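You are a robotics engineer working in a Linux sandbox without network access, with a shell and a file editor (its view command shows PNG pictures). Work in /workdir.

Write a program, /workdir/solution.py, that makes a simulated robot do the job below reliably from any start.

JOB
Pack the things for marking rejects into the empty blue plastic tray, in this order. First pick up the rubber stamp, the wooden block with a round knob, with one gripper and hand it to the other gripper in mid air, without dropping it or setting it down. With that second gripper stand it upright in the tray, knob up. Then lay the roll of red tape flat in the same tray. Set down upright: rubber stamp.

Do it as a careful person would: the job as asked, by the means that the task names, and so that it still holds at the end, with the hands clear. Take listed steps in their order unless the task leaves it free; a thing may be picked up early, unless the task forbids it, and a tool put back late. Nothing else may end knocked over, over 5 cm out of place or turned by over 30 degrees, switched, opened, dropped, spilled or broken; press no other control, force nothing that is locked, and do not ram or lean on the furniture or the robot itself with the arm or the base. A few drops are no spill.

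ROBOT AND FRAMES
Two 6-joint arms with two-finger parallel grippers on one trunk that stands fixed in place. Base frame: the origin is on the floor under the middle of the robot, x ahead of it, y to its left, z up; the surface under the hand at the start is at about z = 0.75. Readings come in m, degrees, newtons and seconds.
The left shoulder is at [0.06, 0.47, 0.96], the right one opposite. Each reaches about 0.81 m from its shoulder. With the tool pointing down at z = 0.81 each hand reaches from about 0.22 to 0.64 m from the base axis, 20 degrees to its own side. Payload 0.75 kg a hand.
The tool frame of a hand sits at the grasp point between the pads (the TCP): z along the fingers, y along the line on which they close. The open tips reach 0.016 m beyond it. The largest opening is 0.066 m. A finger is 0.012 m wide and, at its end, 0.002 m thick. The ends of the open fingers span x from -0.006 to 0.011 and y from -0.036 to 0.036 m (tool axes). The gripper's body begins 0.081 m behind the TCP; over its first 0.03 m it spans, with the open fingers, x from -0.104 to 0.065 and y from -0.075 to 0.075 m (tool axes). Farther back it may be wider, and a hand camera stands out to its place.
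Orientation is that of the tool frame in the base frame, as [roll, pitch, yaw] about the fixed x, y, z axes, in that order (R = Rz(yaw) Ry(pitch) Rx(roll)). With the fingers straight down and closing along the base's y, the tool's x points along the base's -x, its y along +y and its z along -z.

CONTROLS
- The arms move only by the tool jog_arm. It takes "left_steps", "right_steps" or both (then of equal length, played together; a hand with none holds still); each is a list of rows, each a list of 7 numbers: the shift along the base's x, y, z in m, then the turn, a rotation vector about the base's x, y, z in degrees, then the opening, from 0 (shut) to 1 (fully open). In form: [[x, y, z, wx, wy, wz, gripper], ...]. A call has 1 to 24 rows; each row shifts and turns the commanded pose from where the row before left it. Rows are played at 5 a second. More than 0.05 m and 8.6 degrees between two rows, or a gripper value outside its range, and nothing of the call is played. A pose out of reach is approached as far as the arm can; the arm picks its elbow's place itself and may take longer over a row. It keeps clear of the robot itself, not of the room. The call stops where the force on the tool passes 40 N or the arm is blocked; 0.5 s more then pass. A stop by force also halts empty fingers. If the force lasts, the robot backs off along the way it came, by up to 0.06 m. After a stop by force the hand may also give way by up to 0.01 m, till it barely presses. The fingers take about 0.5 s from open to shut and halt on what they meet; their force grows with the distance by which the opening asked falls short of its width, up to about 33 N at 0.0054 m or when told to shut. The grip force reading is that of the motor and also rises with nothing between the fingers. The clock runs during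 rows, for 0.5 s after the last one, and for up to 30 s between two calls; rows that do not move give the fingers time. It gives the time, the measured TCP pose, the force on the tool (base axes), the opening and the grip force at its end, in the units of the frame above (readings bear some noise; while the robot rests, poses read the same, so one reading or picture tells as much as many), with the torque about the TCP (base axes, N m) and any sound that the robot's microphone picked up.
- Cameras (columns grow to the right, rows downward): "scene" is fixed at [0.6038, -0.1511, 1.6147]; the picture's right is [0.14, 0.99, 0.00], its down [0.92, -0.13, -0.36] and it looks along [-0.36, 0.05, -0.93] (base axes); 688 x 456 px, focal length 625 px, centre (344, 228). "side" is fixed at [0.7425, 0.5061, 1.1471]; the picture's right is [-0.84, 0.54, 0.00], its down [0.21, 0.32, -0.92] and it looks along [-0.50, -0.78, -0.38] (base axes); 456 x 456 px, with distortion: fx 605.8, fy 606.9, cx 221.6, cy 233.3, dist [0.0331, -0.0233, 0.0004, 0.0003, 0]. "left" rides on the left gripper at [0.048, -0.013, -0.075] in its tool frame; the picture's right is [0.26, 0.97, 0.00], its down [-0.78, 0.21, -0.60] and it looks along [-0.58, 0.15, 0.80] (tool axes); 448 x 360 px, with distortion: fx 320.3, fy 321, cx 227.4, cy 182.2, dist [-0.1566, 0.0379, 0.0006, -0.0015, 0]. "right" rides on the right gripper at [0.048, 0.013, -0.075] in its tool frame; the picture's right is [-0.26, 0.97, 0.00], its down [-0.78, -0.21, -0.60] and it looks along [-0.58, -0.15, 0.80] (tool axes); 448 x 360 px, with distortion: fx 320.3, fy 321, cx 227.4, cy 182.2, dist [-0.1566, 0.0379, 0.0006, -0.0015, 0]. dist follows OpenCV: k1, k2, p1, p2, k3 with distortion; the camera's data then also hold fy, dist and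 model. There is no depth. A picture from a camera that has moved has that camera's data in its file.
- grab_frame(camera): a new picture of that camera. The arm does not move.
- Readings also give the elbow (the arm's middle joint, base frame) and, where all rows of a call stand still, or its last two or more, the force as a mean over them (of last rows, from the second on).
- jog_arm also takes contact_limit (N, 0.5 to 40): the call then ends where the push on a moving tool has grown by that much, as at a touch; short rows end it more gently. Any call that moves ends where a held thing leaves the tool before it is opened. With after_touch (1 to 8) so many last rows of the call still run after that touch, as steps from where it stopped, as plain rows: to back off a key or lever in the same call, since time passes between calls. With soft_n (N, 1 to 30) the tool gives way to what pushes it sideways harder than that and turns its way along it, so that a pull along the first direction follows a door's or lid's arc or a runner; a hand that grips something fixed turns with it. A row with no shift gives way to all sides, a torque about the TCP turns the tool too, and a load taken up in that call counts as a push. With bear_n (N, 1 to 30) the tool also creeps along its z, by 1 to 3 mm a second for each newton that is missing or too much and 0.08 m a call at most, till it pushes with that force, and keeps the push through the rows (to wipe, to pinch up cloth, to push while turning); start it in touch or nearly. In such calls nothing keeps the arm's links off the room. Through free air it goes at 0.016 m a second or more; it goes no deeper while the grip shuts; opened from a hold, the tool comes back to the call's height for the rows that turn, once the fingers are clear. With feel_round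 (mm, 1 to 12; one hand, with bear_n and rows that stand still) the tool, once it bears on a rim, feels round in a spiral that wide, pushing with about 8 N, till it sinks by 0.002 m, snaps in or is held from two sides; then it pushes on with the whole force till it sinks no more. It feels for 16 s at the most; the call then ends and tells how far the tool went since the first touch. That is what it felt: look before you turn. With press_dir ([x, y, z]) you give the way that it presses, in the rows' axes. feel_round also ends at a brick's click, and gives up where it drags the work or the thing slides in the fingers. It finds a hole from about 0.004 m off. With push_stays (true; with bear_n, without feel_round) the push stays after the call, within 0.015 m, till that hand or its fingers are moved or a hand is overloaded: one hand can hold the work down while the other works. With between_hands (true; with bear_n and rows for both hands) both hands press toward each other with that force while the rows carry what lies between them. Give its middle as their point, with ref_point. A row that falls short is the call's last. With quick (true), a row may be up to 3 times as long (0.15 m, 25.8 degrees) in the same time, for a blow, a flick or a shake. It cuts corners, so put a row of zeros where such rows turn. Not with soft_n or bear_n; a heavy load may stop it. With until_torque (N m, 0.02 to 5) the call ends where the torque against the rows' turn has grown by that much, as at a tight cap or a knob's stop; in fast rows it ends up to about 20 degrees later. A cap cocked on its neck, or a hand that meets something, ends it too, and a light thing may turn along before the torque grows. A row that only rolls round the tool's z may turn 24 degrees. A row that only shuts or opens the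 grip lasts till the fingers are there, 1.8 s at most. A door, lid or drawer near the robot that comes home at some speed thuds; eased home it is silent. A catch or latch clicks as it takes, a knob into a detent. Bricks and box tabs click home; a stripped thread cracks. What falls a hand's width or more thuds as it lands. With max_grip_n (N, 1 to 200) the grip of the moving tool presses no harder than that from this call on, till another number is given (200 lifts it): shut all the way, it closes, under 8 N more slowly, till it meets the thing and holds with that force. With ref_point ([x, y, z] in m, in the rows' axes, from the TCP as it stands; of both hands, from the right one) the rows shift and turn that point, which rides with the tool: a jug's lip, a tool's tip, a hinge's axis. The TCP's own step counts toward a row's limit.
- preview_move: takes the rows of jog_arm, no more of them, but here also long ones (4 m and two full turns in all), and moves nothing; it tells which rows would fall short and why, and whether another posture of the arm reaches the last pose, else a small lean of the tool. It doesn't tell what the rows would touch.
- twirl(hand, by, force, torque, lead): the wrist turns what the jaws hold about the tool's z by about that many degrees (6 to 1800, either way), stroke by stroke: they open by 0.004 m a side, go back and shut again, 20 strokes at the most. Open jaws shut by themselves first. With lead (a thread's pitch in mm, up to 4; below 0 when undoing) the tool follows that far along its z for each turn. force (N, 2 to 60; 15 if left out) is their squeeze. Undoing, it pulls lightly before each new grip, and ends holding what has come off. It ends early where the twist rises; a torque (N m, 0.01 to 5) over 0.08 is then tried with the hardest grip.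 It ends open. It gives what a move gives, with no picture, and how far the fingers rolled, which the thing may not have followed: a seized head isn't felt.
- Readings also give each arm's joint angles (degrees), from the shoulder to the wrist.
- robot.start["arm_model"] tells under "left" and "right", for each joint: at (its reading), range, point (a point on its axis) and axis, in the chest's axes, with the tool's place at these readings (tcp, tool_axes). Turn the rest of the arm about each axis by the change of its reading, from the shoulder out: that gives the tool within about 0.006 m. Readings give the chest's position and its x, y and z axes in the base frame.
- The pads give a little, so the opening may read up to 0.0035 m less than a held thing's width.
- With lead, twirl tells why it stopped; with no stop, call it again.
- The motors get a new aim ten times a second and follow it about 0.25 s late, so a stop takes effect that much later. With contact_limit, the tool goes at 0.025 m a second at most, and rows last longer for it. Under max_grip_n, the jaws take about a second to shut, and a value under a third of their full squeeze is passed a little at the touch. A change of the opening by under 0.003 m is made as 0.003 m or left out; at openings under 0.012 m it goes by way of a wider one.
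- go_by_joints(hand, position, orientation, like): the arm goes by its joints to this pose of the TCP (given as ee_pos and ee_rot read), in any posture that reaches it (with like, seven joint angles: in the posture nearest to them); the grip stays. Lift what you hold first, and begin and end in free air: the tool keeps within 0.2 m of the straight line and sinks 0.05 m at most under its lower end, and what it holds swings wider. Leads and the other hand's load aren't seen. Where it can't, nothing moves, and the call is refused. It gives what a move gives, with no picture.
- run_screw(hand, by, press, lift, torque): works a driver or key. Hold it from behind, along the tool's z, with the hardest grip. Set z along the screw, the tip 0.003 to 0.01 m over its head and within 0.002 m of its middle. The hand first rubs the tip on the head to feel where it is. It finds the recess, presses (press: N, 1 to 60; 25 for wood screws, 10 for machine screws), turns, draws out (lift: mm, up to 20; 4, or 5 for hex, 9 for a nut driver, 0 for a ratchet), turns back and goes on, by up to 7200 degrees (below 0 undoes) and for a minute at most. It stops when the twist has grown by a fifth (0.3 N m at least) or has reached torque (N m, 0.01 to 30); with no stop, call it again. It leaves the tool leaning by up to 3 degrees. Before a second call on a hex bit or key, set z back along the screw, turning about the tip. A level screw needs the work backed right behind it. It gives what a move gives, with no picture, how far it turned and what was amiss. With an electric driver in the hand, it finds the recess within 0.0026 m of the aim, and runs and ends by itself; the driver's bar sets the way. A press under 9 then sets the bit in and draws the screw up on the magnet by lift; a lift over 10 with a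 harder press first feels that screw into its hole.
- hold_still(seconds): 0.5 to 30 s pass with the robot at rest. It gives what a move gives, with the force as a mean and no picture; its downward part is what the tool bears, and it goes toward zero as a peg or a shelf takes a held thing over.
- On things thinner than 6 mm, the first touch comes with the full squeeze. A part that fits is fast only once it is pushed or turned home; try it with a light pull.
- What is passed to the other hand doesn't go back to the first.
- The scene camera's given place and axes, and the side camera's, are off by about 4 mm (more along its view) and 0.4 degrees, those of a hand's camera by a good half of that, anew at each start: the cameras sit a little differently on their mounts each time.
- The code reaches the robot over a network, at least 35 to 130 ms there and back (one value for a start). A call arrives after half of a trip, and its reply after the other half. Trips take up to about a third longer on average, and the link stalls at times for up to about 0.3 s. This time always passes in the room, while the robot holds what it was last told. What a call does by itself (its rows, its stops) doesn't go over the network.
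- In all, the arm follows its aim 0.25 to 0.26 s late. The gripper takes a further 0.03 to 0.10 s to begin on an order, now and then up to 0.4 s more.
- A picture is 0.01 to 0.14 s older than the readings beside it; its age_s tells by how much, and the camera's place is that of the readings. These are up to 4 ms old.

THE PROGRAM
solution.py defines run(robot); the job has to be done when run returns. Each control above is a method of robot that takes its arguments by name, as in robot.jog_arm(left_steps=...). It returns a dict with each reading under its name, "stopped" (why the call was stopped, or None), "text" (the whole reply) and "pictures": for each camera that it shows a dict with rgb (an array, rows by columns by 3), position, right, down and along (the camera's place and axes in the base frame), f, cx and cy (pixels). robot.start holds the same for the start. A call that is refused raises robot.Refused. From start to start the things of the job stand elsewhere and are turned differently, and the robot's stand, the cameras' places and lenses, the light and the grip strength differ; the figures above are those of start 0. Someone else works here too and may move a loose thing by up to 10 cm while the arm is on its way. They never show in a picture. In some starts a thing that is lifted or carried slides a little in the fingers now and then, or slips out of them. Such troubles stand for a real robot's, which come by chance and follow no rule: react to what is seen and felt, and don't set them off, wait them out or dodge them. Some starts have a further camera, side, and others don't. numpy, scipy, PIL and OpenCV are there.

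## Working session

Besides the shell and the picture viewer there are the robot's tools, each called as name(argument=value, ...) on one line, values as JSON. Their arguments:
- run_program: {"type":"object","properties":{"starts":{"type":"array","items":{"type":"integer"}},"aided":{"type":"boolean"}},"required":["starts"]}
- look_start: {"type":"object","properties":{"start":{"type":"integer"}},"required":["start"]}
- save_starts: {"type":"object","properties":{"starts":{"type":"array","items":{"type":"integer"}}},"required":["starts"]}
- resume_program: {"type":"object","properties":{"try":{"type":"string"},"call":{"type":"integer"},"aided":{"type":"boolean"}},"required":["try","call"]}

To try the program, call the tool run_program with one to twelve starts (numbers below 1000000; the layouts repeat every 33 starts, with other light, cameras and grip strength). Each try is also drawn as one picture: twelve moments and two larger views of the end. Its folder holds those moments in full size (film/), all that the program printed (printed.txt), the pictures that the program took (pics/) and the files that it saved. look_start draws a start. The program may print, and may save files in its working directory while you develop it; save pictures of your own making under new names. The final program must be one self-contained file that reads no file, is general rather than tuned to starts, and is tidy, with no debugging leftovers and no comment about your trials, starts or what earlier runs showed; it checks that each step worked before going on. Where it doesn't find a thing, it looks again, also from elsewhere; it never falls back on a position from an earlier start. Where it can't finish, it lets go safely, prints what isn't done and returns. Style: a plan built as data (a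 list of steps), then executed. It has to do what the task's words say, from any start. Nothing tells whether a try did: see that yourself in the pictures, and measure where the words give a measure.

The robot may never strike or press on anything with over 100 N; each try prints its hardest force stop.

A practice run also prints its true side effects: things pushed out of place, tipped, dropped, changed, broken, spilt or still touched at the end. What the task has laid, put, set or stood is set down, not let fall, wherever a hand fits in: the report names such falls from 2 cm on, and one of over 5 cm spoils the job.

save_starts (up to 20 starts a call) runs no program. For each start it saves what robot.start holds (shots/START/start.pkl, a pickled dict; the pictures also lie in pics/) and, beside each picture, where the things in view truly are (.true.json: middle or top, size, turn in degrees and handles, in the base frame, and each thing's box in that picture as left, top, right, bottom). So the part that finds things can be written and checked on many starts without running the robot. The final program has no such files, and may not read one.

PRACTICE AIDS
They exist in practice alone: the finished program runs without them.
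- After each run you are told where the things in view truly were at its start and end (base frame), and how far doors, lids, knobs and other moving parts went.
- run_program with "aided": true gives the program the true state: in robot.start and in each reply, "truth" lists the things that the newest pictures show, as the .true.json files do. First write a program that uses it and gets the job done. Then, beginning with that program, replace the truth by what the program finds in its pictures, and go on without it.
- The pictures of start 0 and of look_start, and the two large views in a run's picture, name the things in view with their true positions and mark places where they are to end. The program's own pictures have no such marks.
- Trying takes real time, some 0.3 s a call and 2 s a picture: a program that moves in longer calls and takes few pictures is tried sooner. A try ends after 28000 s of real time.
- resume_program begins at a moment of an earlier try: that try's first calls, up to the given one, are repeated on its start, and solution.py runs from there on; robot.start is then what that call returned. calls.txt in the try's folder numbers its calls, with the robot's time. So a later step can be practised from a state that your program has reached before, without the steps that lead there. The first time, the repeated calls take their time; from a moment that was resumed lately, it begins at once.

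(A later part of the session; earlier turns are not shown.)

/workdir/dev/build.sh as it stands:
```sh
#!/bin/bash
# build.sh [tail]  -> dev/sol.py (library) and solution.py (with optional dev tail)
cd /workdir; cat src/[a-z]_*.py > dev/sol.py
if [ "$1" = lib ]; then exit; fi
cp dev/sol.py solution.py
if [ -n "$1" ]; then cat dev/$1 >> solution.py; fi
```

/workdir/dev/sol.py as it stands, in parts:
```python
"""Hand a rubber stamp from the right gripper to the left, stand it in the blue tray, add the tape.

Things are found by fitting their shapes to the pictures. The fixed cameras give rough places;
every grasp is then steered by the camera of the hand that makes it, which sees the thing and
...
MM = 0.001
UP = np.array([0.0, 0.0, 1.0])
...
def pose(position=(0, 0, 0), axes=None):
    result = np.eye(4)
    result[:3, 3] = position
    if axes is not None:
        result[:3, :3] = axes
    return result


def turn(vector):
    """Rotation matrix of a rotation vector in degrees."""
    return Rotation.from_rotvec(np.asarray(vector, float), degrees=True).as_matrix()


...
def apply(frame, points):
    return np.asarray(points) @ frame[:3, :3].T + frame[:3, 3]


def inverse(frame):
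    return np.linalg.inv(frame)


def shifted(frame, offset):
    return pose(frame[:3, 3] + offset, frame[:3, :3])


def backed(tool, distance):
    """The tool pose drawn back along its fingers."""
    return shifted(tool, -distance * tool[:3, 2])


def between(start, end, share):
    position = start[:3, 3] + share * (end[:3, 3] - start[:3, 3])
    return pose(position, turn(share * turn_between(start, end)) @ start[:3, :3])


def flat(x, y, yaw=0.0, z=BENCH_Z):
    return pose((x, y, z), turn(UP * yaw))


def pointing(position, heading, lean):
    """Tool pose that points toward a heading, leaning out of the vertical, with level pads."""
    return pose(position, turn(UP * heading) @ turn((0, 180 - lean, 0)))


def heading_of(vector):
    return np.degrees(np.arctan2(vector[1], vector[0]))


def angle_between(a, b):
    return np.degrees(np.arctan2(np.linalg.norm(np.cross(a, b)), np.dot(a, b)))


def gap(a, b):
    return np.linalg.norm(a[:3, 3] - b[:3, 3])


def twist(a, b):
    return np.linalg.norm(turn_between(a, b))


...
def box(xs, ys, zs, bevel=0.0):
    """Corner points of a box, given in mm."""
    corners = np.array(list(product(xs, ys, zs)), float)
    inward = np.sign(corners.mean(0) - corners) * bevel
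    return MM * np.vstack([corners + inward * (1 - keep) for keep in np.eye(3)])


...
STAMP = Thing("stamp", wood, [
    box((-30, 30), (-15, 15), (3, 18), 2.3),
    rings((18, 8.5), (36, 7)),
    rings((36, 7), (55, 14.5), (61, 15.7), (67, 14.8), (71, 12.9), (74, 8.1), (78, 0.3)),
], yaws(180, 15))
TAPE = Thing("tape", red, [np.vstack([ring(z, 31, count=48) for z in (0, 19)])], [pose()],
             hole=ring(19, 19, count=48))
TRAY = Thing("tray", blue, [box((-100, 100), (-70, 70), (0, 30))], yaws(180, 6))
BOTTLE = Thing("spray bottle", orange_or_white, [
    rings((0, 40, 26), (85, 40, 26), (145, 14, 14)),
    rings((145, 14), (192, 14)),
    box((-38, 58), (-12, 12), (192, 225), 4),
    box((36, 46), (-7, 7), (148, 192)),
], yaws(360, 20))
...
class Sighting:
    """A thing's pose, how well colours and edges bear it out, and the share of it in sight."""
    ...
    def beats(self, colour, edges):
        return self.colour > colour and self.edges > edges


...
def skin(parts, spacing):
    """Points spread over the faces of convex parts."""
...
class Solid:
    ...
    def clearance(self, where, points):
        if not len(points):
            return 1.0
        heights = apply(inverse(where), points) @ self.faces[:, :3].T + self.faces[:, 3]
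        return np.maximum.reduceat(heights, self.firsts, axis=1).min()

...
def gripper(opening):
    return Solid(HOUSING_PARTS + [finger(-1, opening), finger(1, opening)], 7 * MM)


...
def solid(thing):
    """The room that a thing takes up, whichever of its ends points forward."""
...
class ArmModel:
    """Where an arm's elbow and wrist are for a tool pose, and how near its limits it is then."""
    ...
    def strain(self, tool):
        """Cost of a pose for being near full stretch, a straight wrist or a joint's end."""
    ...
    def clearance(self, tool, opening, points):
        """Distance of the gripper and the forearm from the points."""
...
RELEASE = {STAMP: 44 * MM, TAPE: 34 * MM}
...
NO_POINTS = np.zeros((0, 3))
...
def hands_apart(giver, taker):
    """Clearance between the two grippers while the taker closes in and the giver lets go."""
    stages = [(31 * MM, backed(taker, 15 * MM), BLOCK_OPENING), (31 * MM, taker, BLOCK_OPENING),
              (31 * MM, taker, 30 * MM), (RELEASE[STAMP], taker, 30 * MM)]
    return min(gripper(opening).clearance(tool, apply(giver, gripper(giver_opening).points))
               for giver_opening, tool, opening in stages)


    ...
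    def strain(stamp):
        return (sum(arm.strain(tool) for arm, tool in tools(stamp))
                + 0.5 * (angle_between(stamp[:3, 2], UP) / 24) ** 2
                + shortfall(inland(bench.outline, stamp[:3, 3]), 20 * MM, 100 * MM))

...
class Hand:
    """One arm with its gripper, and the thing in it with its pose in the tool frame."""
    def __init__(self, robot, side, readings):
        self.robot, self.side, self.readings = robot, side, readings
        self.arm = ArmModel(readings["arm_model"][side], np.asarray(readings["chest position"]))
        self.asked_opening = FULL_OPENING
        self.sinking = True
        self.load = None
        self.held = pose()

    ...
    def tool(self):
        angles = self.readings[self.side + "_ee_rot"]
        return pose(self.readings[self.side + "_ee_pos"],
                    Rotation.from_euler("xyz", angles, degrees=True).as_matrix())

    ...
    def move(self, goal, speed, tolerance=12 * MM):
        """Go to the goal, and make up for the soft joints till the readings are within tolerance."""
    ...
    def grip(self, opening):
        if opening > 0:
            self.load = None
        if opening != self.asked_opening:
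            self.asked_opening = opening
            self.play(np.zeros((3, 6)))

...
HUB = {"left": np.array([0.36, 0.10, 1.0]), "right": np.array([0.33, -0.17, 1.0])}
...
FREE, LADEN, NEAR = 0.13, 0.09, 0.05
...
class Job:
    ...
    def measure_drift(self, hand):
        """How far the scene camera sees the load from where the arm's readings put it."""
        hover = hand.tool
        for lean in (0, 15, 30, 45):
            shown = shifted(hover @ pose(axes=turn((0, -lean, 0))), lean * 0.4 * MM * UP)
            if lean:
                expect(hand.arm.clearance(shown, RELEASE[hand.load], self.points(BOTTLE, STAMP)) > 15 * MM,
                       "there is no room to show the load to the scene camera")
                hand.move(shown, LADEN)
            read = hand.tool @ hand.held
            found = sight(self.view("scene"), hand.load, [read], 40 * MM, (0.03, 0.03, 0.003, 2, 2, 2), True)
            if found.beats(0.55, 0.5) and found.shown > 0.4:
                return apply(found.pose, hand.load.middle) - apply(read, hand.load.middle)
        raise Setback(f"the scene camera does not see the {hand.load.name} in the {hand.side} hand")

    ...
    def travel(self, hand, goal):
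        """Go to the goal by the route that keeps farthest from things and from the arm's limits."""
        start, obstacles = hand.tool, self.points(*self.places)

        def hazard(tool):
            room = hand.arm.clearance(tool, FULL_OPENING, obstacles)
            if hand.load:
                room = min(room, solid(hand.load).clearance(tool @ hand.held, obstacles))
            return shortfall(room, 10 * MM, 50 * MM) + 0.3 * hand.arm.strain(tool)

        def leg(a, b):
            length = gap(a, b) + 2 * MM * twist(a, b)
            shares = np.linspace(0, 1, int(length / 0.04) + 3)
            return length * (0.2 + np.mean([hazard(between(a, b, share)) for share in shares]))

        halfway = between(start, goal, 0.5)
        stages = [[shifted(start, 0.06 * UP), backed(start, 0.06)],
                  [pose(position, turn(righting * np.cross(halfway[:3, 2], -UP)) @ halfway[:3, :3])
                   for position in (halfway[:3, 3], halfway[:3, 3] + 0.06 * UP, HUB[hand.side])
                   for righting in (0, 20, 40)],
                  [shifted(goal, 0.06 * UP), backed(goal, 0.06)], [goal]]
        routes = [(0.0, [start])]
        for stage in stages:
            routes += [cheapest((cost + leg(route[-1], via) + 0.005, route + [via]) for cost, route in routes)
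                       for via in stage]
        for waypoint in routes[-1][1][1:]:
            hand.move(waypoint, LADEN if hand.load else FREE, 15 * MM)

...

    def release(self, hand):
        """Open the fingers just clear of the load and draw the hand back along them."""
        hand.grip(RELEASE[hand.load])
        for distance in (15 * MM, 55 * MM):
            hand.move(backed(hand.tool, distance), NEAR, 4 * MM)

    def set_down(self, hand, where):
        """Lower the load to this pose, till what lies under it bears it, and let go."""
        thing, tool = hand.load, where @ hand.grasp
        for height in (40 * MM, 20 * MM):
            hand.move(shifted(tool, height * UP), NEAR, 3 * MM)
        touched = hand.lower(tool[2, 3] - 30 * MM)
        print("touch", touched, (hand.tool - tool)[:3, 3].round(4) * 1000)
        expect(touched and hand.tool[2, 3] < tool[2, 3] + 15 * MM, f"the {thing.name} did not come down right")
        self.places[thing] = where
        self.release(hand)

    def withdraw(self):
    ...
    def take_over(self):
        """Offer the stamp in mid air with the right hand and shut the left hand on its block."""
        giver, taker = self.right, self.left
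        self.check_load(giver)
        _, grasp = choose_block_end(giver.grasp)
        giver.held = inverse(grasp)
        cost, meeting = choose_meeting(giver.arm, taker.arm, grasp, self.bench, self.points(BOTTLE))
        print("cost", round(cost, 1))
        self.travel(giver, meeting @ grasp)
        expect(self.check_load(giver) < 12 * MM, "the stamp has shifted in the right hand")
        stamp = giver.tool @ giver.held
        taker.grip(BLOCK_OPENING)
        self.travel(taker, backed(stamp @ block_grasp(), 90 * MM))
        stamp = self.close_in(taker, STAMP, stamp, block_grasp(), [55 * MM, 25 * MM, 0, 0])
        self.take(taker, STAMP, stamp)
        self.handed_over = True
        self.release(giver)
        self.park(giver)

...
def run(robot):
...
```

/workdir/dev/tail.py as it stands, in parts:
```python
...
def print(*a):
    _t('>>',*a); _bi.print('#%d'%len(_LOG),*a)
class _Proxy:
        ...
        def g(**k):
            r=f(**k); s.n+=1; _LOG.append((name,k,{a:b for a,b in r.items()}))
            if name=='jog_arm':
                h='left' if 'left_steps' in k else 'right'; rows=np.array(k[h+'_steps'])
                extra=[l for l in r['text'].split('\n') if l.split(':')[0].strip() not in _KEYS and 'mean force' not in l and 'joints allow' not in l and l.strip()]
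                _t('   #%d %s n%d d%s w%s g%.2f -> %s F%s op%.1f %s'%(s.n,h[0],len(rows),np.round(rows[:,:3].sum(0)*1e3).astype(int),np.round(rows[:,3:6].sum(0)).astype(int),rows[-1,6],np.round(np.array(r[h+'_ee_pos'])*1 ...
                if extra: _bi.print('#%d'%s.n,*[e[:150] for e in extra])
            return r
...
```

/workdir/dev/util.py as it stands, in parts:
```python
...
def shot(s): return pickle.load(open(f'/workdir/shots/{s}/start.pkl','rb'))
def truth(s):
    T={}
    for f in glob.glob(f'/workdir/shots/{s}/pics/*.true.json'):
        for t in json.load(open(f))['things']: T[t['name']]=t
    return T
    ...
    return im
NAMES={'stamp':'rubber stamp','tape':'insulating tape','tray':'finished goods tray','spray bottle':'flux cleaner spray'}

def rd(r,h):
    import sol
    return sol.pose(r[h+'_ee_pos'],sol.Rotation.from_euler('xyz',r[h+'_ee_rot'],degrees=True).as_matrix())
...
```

```bash
cd /workdir; python - <<'E'
p='/workdir/src/g_job.py'; s=open(p).read()
old=s[s.index("        halfway = between(start, goal, 0.5)"):s.index("        routes = [(0.0, [start])]")]
s=s.replace(old,'''        halfway = between(start, goal, 0.5)
        middles = (halfway[:3, 3], halfway[:3, 3] + 0.06 * UP, HUB[hand.side])
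        stages = [[shifted(start, 0.06 * UP), backed(start, 0.06)],
                  [pose(middle, turn(righting * np.cross(halfway[:3, 2], -UP)) @ halfway[:3, :3])
                   for middle in middles for righting in (0, 20, 40)]
                  + [pointing(middle, heading_of(middle - hand.arm.shoulder), lean)
                     for middle in middles for lean in (25, 45)],
                  [shifted(goal, 0.06 * UP), backed(goal, 0.06)], [goal]]
''')
old=s[s.index("    def release(self, hand):"):s.index("    def set_down")]
s=s.replace(old,'''    def release(self, hand, away):
        """Open the fingers just clear of the load and draw the hand away in this direction."""
        hand.grip(RELEASE[hand.load])
        for distance in (20 * MM, 50 * MM):
            hand.move(shifted(hand.tool, distance * away), NEAR, 6 * MM)

''')
s=s.replace("        self.release(hand)\n","        self.release(hand, UP)\n").replace("self.release(giver)","self.release(giver, -giver.tool[:3, 2])")
s=s.replace("for lean in (0, 15, 30, 45):","for lean in range(0, 50, 12):").replace("if found.beats(0.55, 0.5) and found.shown > 0.4:","if found.beats(0.5, 0.5) and found.shown > 0.25:")
open(p,'w').write(s)
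E
cat > dev/t_fake.py <<'E'
# kinematic dry run on true layouts: t_fake.py 'range(..)' [seed]
from util import *
import sol, sys, time, builtins
from sol import *
def P(T,n,dy=0): t=T[n]; return flat(*t['centre'][:2],t['yaw']+dy)
class Fake:
    class Refused(Exception): pass
    def __init__(s,n,rng=None,events=None):
        s.start=shot(n); T=truth(n); s.T=T
        s.things={STAMP:P(T,'rubber stamp'),TAPE:P(T,'insulating tape'),TRAY:P(T,'finished goods tray',90),BOTTLE:shifted(P(T,'flux cleaner spray',180),(-.006,-.006,0))}
        s.tool={h:rd(s.start,h) for h in ('left','right')}; s.op={h:.066 for h in s.tool}; s.hold={h:None for h in s.tool}
        s.arm={h:ArmModel(s.start['arm_model'][h],np.array(s.start['chest position'])) for h in s.tool}
        s.worst={}; s.step=''; s.rows=0; s.events=events
    def reply(s):
        r={'stopped':None}
        for h in s.tool:
            r[h+'_ee_pos']=s.tool[h][:3,3].copy(); r[h+'_ee_rot']=Rotation.from_matrix(s.tool[h][:3,:3]).as_euler('xyz',degrees=True); r[h+'_opening']=s.op[h]
        return r
    def note(s,k,v,sign=1):
        if k not in s.worst or sign*v>sign*s.worst[k][0]: s.worst[k]=(v,s.step)
    def hold_still(s,seconds): return s.reply()
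    def grab_frame(s,camera): return {'pictures':{camera:camera}}
    def jog_arm(s,**k):
        (key,rows),=k.items(); h=key[:-6]; o='left' if h=='right' else 'right'
        for r in np.array(rows):
            s.rows+=1
            assert np.linalg.norm(r[:3])<=.05 and np.linalg.norm(r[3:6])<=8.6,r
            t=pose(s.tool[h][:3,3]+r[:3],turn(r[3:6])@s.tool[h][:3,:3])
            if r[6]>0: s.op[h]=r[6]*.066; 
            if r[6]>0 and s.hold[h]:
                th=s.hold[h][0]; s.hold[h]=None
                if not s.hold[o]:
                    w=s.things[th]; m=apply(w,(0,0,0)); s.things[th]=flat(m[0],m[1],heading_of(w[:3,0]))
            if r[6]==0 and not s.hold[h]:
                s.op[h]=0
                for th,w in ((STAMP,.028),(TAPE,.014)):
                    if solid(th).clearance(s.things[th],t[None,:3,3])<.006: s.hold[h]=(th,inverse(t)@s.things[th]); s.op[h]=w
            if s.hold[h]:
                th,held=s.hold[h]; low=apply(t@held,th.points)[:,2].min()
                if low<.7495 and r[2]<0: t=shifted(t,(.7495-low)*UP)
                s.things[th]=t@held
            s.tool[h]=t
            s.note('strain',s.arm[h].strain(t))
            for th in s.things:
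                if s.hold[h] and s.hold[h][0] is th: continue
                pts=apply(s.things[th],solid(th).points)
                c=s.arm[h].clearance(t,round(s.op[h],3),pts)
                if s.hold[h]: c=min(c,solid(s.hold[h][0]).clearance(s.things[s.hold[h][0]],pts))
                if th in (BOTTLE,TRAY) or np.linalg.norm(r[:3])>.012: s.note(th.name[-6:],c*1e3,-1)
            s.note('hands',1e3*s.arm[h].clearance(t,round(s.op[h],3),apply(s.tool[o],gripper(round(s.op[o],3)).points)),-1)
            if s.events: s.events(s,h)
        return s.reply()
def dry(n,prepare=None,events=None,verbose=False):
    f=Fake(n,events=events)
    if prepare: prepare(f)
    bench=_Bench(_View(f.start['pictures']['scene']),{}); 
    bench.clutter=np.vstack([apply(flat(*f.T[k]['centre'][:2],f.T[k].get('yaw',-135)),skin([box((-a,a),(-b,b),(0,33))],.012)) for k,a,b in (('scouring sponge',45,30),('ink pad',40,40)) if k in f.T]); bench.clutter=bench.clutter[bench.clutter[:,2]>.782]
    sol.View=lambda p:p; sol.Bench=lambda v,p:bench; sol.floor_marks=lambda v,t:NO_POINTS
    sol.sight=lambda v,th,*a,**k:Sighting(f.things[th].copy(),1,1,1); sol.search_bench=sol.sight
    out=[]
    def pr(*a):
        t=' '.join(map(str,a))
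        if verbose: builtins.print(t)
        if t.startswith('cost'): out.append(t[5:])
        elif t.startswith(('  set','Not')): out.append(t[:70])
        elif not t.startswith(('touch','spot')): f.step=''.join(w[0] for w in t.split()[:4])
    sol.print=pr
    t0=time.time(); sol.run(f)
    builtins.print('%2d'%n,' '.join(out),'|',' '.join('%s %.0f(%s)'%(k,*v) for k,v in f.worst.items()),'rows',f.rows,'%.0fs'%(time.time()-t0),flush=True)
    return f
_View,_Bench=sol.View,sol.Bench
if __name__=='__main__':
    for n in eval(sys.argv[1]): dry(n)
E
dev/build.sh lib; cd dev; export OMP_NUM_THREADS=1 OPENBLAS_NUM_THREADS=1; (python t_fake.py 'range(0,17)' > p1.txt 2>&1 & python t_fake.py 'range(17,33)' > p2.txt 2>&1; wait); cat p1.txt p2.txt | cut -c1-220
```

```text
 0 0.5 0.2 0.3 0.5 0.3 | strain 0(ltti) tray 13(ltti) bottle 36(puts) hands 7(htst) stamp 6(stsi) tape 3(ltti) rows 389 35s
 1 0.0 0.0 1.1 1.5 0.9 | strain 0(ltti) tray 11(ltti) bottle 64(puts) hands 14(htst) stamp 6(stsi) tape 7(ltti) rows 363 34s
 2 1.3 0.0 0.5 0.9 0.4 | strain 0(ltti) tray 13(ltti) bottle 19(puts) hands 5(htst) stamp 6(stsi) tape 4(ltti) rows 344 33s
 3 0.9 0.0 0.3 0.4 0.3 | strain 0(ltti) tray 13(ltti) bottle 22(puts) hands 7(htst) stamp 6(stsi) tape 4(ltti) rows 365 31s
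 4 0.4 0.0 0.9 0.2 0.2 | strain 261(htst) tray 7(stsi) bottle 24(htst) hands -32(htst) stamp 6(stsi) tape 0(ltti) rows 395 32s
 5 0.6 0.2 0.4 0.3 0.2 | strain 197(htst) tray 13(ltti) bottle 19(puts) hands -21(htst) stamp 6(stsi) tape 3(ltti) rows 428 36s
 6 0.8 0.0 0.2 0.8 0.1 | strain 0(htst) tray 12(ltti) bottle 19(putt) hands 6(htst) stamp 6(stsi) tape -0(ltti) rows 365 27s
 7 0.6 0.0 0.3 0.4 0.3 | strain 281(htst) tray 13(ltti) bottle 12(htst) hands -21(htst) stamp 6(stsi) tape 3(ltti) rows 403 34s
 8 0.4 0.1 0.3 0.2 0.1 | strain 161(htst) tray 10(ltti) bottle 41(puts) hands -30(htst) stamp 5(stsi) tape -0(ltti) rows 408 27s
 9 0.6 0.0 0.4 0.2 0.1 | strain 261(htst) tray 14(ltti) bottle 24(htst) hands -32(htst) stamp 7(stsi) tape 1(ltti) rows 404 23s
10 0.0 0.0 1.4 1.8 1.3 | strain 0(ltti) tray 12(ltti) bottle 45(puts) hands 14(htst) stamp 6(stsi) tape 7(ltti) rows 369 23s
11 0.0 0.0 0.3 0.3 0.2 | strain 269(htst) tray 8(stsi) bottle 34(puts) hands -39(htst) stamp 7(stsi) tape 4(ltti) rows 391 31s
12 0.6 0.2 0.2 0.3 0.2 | strain 0(ltti) tray 14(stsi) bottle 37(puts) hands 7(htst) stamp 6(stsi) tape 4(ltti) rows 369 28s
13 0.3 0.1 0.2 0.6 0.2 | strain 0(ftto) tray 15(stsi) bottle 23(putt) hands 14(htst) stamp 6(stsi) tape 0(ltti) rows 375 31s
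14 0.4 0.0 0.4 0.9 0.4 | strain 0(ltti) tray 15(stsi) bottle 29(puts) hands 7(htst) stamp 6(stsi) tape 4(ltti) rows 365 27s
15 0.5 0.1 1.2 1.7 1.1 | strain 0(ltti) tray 9(stsi) bottle 32(puts) hands 7(htst) stamp 7(stsi) tape 7(ltti) rows 380 20s
16 0.4 0.1 1.6 1.6 1.1 | strain 0(ltti) tray 6(stsi) bottle 33(puts) hands 7(htst) stamp 6(stsi) tape 7(ltti) rows 371 20s
17 0.2 0.0 1.1 1.5 0.9 | strain 0(htst) tray 11(ltti) bottle 28(puts) hands 10(htst) stamp 6(stsi) tape 7(ltti) rows 374 29s
18 0.1 0.0 0.3 0.5 0.3 | strain 0(ltti) tray 13(ltti) bottle 20(puts) hands 11(htst) stamp 6(stsi) tape 3(ltti) rows 364 22s
19 0.0 0.0 0.3 0.4 0.3 | strain 0(ltti) tray 12(ltti) bottle 34(puts) hands 14(htst) stamp 5(stsi) tape 3(ltti) rows 370 30s
20 0.6 0.2 0.2 0.2 0.2 | strain 125(htst) tray 15(stsi) bottle 27(ftto) hands -21(htst) stamp 6(stsi) tape 1(ltti) rows 410 33s
21 0.0 0.2 0.8 0.6 0.4 | strain 0(ftto) tray 10(stsi) bottle 71(htst) hands 14(htst) stamp 7(stsi) tape 4(ltti) rows 367 31s
22 0.7 0.0 0.3 0.5 0.4 | strain 261(htst) tray 12(stsi) bottle 3(htst) hands -17(htst) stamp 6(stsi) tape 4(ltti) rows 428 32s
23 0.5 0.0 0.2 0.2 0.0 | strain 280(htst) tray 13(ltti) bottle 9(htst) hands -24(htst) stamp 5(stsi) tape -0(ltti) rows 393 34s
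24 1.0 0.0 0.2 0.2 0.2 | strain 261(htst) tray 15(stsi) bottle 3(htst) hands -17(htst) stamp 6(stsi) tape -0(ltti) rows 413 30s
25 0.0 0.0 0.4 0.5 0.4 | strain 245(htst) tray 13(ltti) bottle 37(puts) hands -39(htst) stamp 5(stsi) tape 3(ltti) rows 409 33s
26 0.9 0.3 0.8 0.5 0.4 | strain 191(htst) tray 7(stsi) bottle 41(puts) hands -17(htst) stamp 6(stsi) tape 3(ltti) rows 426 23s
27 0.4 0.0 1.1 1.5 0.9 | strain 239(htst) tray 11(ltti) bottle 19(puts) hands -31(htst) stamp 6(stsi) tape 7(ltti) rows 400 28s
28 0.0 0.0 2.7 3.1 2.9 | strain 1(ltti) tray 8(ltti) bottle 48(puts) hands 14(htst) stamp 6(stsi) tape 11(ltti) rows 366 21s
29 0.9 0.0 0.4 0.6 0.5 | strain 281(htst) tray 13(ltti) bottle 12(htst) hands -21(htst) stamp 6(stsi) tape 5(ltti) rows 399 22s
30 0.4 0.1 0.6 1.0 0.5 | strain 0(ltti) tray 10(ltti) bottle 32(puts) hands 7(htst) stamp 6(stsi) tape 3(ltti) rows 380 33s
31 0.3 0.0 1.1 1.5 0.9 | strain 0(htst) tray 11(ltti) bottle 28(puts) hands 9(htst) stamp 6(stsi) tape 7(ltti) rows 355 33s
32 0.3 0.0 0.2 0.1 0.1 | strain 0(ftto) tray 10(stsi) bottle 26(puts) hands 10(htst) stamp 6(stsi) tape -0(ltti) rows 367 28s
```

```bash
cd /workdir/dev; cat > t_dbg.py <<'E'
from t_fake import *
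_jog=sol.Hand.jog
def jog(self,goal,speed):
    a=self.tool
    if gap(a,goal)>.03 or twist(a,goal)>10:
        print(self.side[0],np.round(goal[:3,3]*1e3),'h%.0f l%.0f'%(heading_of(goal[:3,2]),angle_between(goal[:3,2],-UP)),'tw%.0f'%twist(a,goal),'strain',[round(self.arm.strain(between(a,goal,s))) for s in np.linspace(0,1,7)])
    _jog(self,goal,speed)
sol.Hand.jog=jog
dry(int(sys.argv[1]),verbose=True)
E
python t_dbg.py 4 | head -24;  sed -n '/>> hand the/,/>> stand/p' ../runs/007_start4/trace.txt | cut -c1-200 | head -24
```

```text
find the things on the bench
l [ 300.  270. 1050.] h-40 l15 tw42 strain [1, 0, 0, 0, 0, 0, 0]
r [ 280. -330. 1070.] h30 l10 tw31 strain [0, 0, 0, 0, 0, 0, 0]
pick up the stamp with the right hand
cost 0.4
r [ 445. -228.  875.] h2 l45 tw45 strain [0, 0, 0, 0, 0, 0, 0]
r [ 473. -227.  847.] h2 l45 tw0 strain [0, 0, 0, 0, 0, 0, 0]
r [ 508. -226.  877.] h2 l45 tw1 strain [0, 0, 0, 0, 0, 0, 0]
hand the stamp to the left hand
cost 0.0
r [ 494. -153.  942.] h36 l31 tw37 strain [0, 0, 0, 0, 0, 0, 0]
r [480. -81. 887.] h70 l45 tw37 strain [0, 0, 0, 0, 0, 0, 0]
l [405.  55. 981.] h-50 l45 tw32 strain [0, 0, 0, 0, 0, 0, 0]
l [ 509. -161.  913.] h110 l40 tw160 strain [0, 0, 0, 50, 106, 186, 261]
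l [ 502. -140.  886.] h110 l40 tw0 strain [261, 258, 254, 251, 248, 244, 241]
r [ 463. -127.  936.] h70 l45 tw0 strain [0, 0, 0, 0, 0, 0, 0]
r [ 280. -330. 1070.] h30 l10 tw53 strain [0, 0, 0, 0, 0, 0, 0]
stand the stamp in the tray
cost 0.9
l [498. -62. 845.] h-51 l45 tw161 strain [211, 165, 118, 81, 51, 0, 0]
l [507. -18. 846.] h-34 l40 tw17 strain [0, 0, 0, 0, 0, 0, 0]
l [507. -18. 811.] h-34 l40 tw0 strain [0, 0, 0, 0, 0, 0, 0]
touch True [ 0.   0.  -5.5]
l [507. -18. 836.] h-34 l40 tw0 strain [0, 0, 0, 0, 0, 0, 0]
>> hand the stamp to the left hand
  SEE 13 right stamp @[ 507 -229  813] d[-0.1 -0.   0.2] w[0.  0.1 0.1] c0.61 e0.61 s0.71 ([0.511, -0.226, 0.854], -138.0, 0, [0.815, 0.893])
>> cost 0.0
   #29 r n10 d[-33  54   6] w[-10  26  34] g0.00 -> [ 476.  -174.5  898.9] F[-15 -10  -2] op28.1 
   #30 r n2 d[ -4  -1 -20] w[-2  1  1] g0.00 -> [ 475.1 -175.2  883.2] F[4 1 6] op28.1 
   #31 r n1 d[ 1  1 11] w[ 1 -1  0] g0.00 -> [ 474.9 -175.5  882.9] F[-2 -2 -2] op28.1 
   #32 r n1 d[1 0 4] w[0 0 0] g0.00 -> [ 474.9 -175.5  882.9] F[ 4  2 -2] op28.1 
   #33 r n1 d[1 0 4] w[0 0 0] g0.00 -> [ 474.7 -175.6  883. ] F[ 8  5 -5] op28.1 
   #34 r n1 d[1 0 4] w[0 0 0] g0.00 -> [ 474.7 -175.3  884. ] F[12  6 -6] op28.1 
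   #35 r n1 d[1 0 4] w[0 0 0] g0.00 -> [ 476.4 -174.2  889.8] F[17  9 -4] op28.1 
   #36 r n10 d[-38  52  -5] w[ 22 -17  34] g0.00 -> [ 439.7 -118.9  897.5] F[ 8  8 -2] op28.1 
  SEE 14 right stamp @[ 442 -116  837] d[ 0.2 -0.  -0.9] w[-0.6  0.3 -0.6] c0.72 e0.81 s0.71 ([0.436, -0.112, 0.874], -68.0, 1, [0.835, 0.913])
   #38 l n3 d[0 0 0] w[0 0 0] g0.85 -> [ 298.1  273.  1049.8] F[ 7 -4  4] op56.1 
   #39 l n16 d[ 115 -309 -124] w[-20 -14 -30] g0.85 -> [412.  -31.6 920.6] F[-11  14   2] op56.1 
  SEE 15 left stamp @[ 435 -108  826] d[ -7.1   7.2 -10.7] w[ 0.1 -2.1 -0.7] c0.87 e0.85 s0.93 ([0.435, -0.112, 0.873], -69.0, 1, [0.834, 0.913])
   #41 l n6 d[  0 -18 -33] w[ 0 -3 -1] g0.85 -> [412.7 -49.3 888.9] F[-10  14   3] op56.1 
  SEE 16 left stamp @[ 435 -112  826] d[ 0.5 -3.  -0.1] w[ 0.1  0.3 -0.1] c0.80 e0.84 s0.93 ([0.435, -0.112, 0.873], -69.0, 1, [0.834, 0.913])
   #43 l n6 d[  7 -21 -24] w[1 0 0] g0.85 -> [421.1 -71.3 864.6] F[-12  18   1] op56.1 
  SEE 17 left stamp @[ 436 -112  826] d[ 0.4 -0.3 -0.2] w[ 1.  -0.5  0.2] c0.78 e0.90 s0.92 ([0.435, -0.112, 0.873], -69.0, 1, [0.834, 0.913])
   #45 l n5 d[  5 -15 -19] w[1 0 0] g0.85 -> [425.4 -85.2 845.4] F[-14  19   1] op56.1 
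  SEE 18 left stamp @[ 436 -112  826] d[ 0.2 -0.1  0.3] w[0.5 0.3 0. ] c0.79 e0.85 s0.91 ([0.435, -0.112, 0.873], -69.0, 1, [0.834, 0.913])
   #47 l n3 d[0 0 0] w[0 0 0] g0.00 -> [425.1 -85.6 845.5] F[-14  19   2] op29.0 
   #48 r n3 d[0 0 0] w[0 0 0] g0.67 -> [ 438.7 -119.7  897.5] F[ 1  2 -1] op44.2 
   #49 r n2 d[ -4 -10  10] w[0 0 0] g0.67 -> [ 436.  -129.1  899. ] F[14  9 -7] op44.2 
```

```bash
cd /workdir/dev; python - <<'E'
s=open('t_fake.py').read()
s=s.replace("sol.sight=lambda v,th,*a,**k:Sighting(f.things[th].copy(),1,1,1); sol.search_bench=sol.sight",
"sol.sight=lambda v,th,g,*a,**k:Sighting(min((f.things[th]@flat(0,0,y,0) for y in (range(0,360,2) if th is TAPE else (0,180))),key=lambda w:twist(w,g[0])),1,1,1); sol.search_bench=lambda v,th:Sighting(f.things[th].copy(),1,1,1)")
s=s.replace("if th in (BOTTLE,TRAY) or np.linalg.norm(r[:3])>.012:","if th in (BOTTLE,TRAY) or (np.linalg.norm(r[:3])>.012):")
open('t_fake.py','w').write(s)
E
export OMP_NUM_THREADS=1 OPENBLAS_NUM_THREADS=1; (python t_fake.py 'range(0,17)' > p1.txt 2>&1 & python t_fake.py 'range(17,33)' > p2.txt 2>&1; wait); cat p1.txt p2.txt | cut -d'|' -f2 | cut -c1-100 | awk '{print NR-1, $2,$4,$6,$8}' | column -c 200
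```

```text
bash: column: command not found
```

```bash
cd /workdir/dev; cat p1.txt p2.txt | cut -d'|' -f2 | awk '{print NR-1, $2,$4,$6,$8}' | paste - - - ; grep -c 'set\|Not' p1.txt p2.txt; cd ..; dev/build.sh tail.py
```

```text
0 0(ltti) 13(ltti) 36(puts) 7(htst)	1 0(ltti) 11(ltti) 64(puts) 14(htst)	2 0(ltti) 13(ltti) 19(puts) 5(htst)
3 0(ltti) 13(ltti) 22(puts) 7(htst)	4 1(ftto) 7(stsi) 39(puts) 7(htst)	5 0(stsi) 13(ltti) 19(puts) 7(htst)
6 0(htst) 12(ltti) 19(putt) 6(htst)	7 0(ltti) 13(ltti) 31(puts) 7(htst)	8 0(stsi) 10(ltti) 41(puts) 7(htst)
9 0(stsi) 14(ltti) 28(puts) 7(htst)	10 0(ltti) 12(ltti) 45(puts) 14(htst)	11 0(stsi) 8(stsi) 34(puts) 11(htst)
12 0(ltti) 14(stsi) 37(puts) 7(htst)	13 0(ftto) 15(stsi) 23(putt) 14(htst)	14 0(ltti) 15(stsi) 29(puts) 7(htst)
15 0(ltti) 9(stsi) 32(puts) 7(htst)	16 0(ltti) 6(stsi) 33(puts) 7(htst)	17 0(htst) 11(ltti) 28(puts) 10(htst)
18 0(ltti) 13(ltti) 20(puts) 11(htst)	19 0(ltti) 12(ltti) 34(puts) 14(htst)	20 0(puts) 15(stsi) 27(ftto) 7(htst)
21 0(ftto) 10(stsi) 71(htst) 14(htst)	22 0(htst) 12(stsi) 27(puts) 6(htst)	23 0(htst) 13(ltti) 31(puts) 6(htst)
24 0(htst) 15(stsi) 22(puts) 6(htst)	25 0(ltti) 13(ltti) 37(puts) 15(htst)	26 0(stsi) 7(stsi) 41(puts) 5(htst)
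27 0(htst) 11(ltti) 19(puts) 9(htst)	28 1(ltti) 8(ltti) 48(puts) 14(htst)	29 0(ltti) 13(ltti) 23(puts) 7(htst)
30 0(ltti) 10(ltti) 32(puts) 7(htst)	31 0(htst) 11(ltti) 28(puts) 9(htst)	32 0(ftto) 10(stsi) 26(puts) 10(htst)
p1.txt:0
p2.txt:0
```

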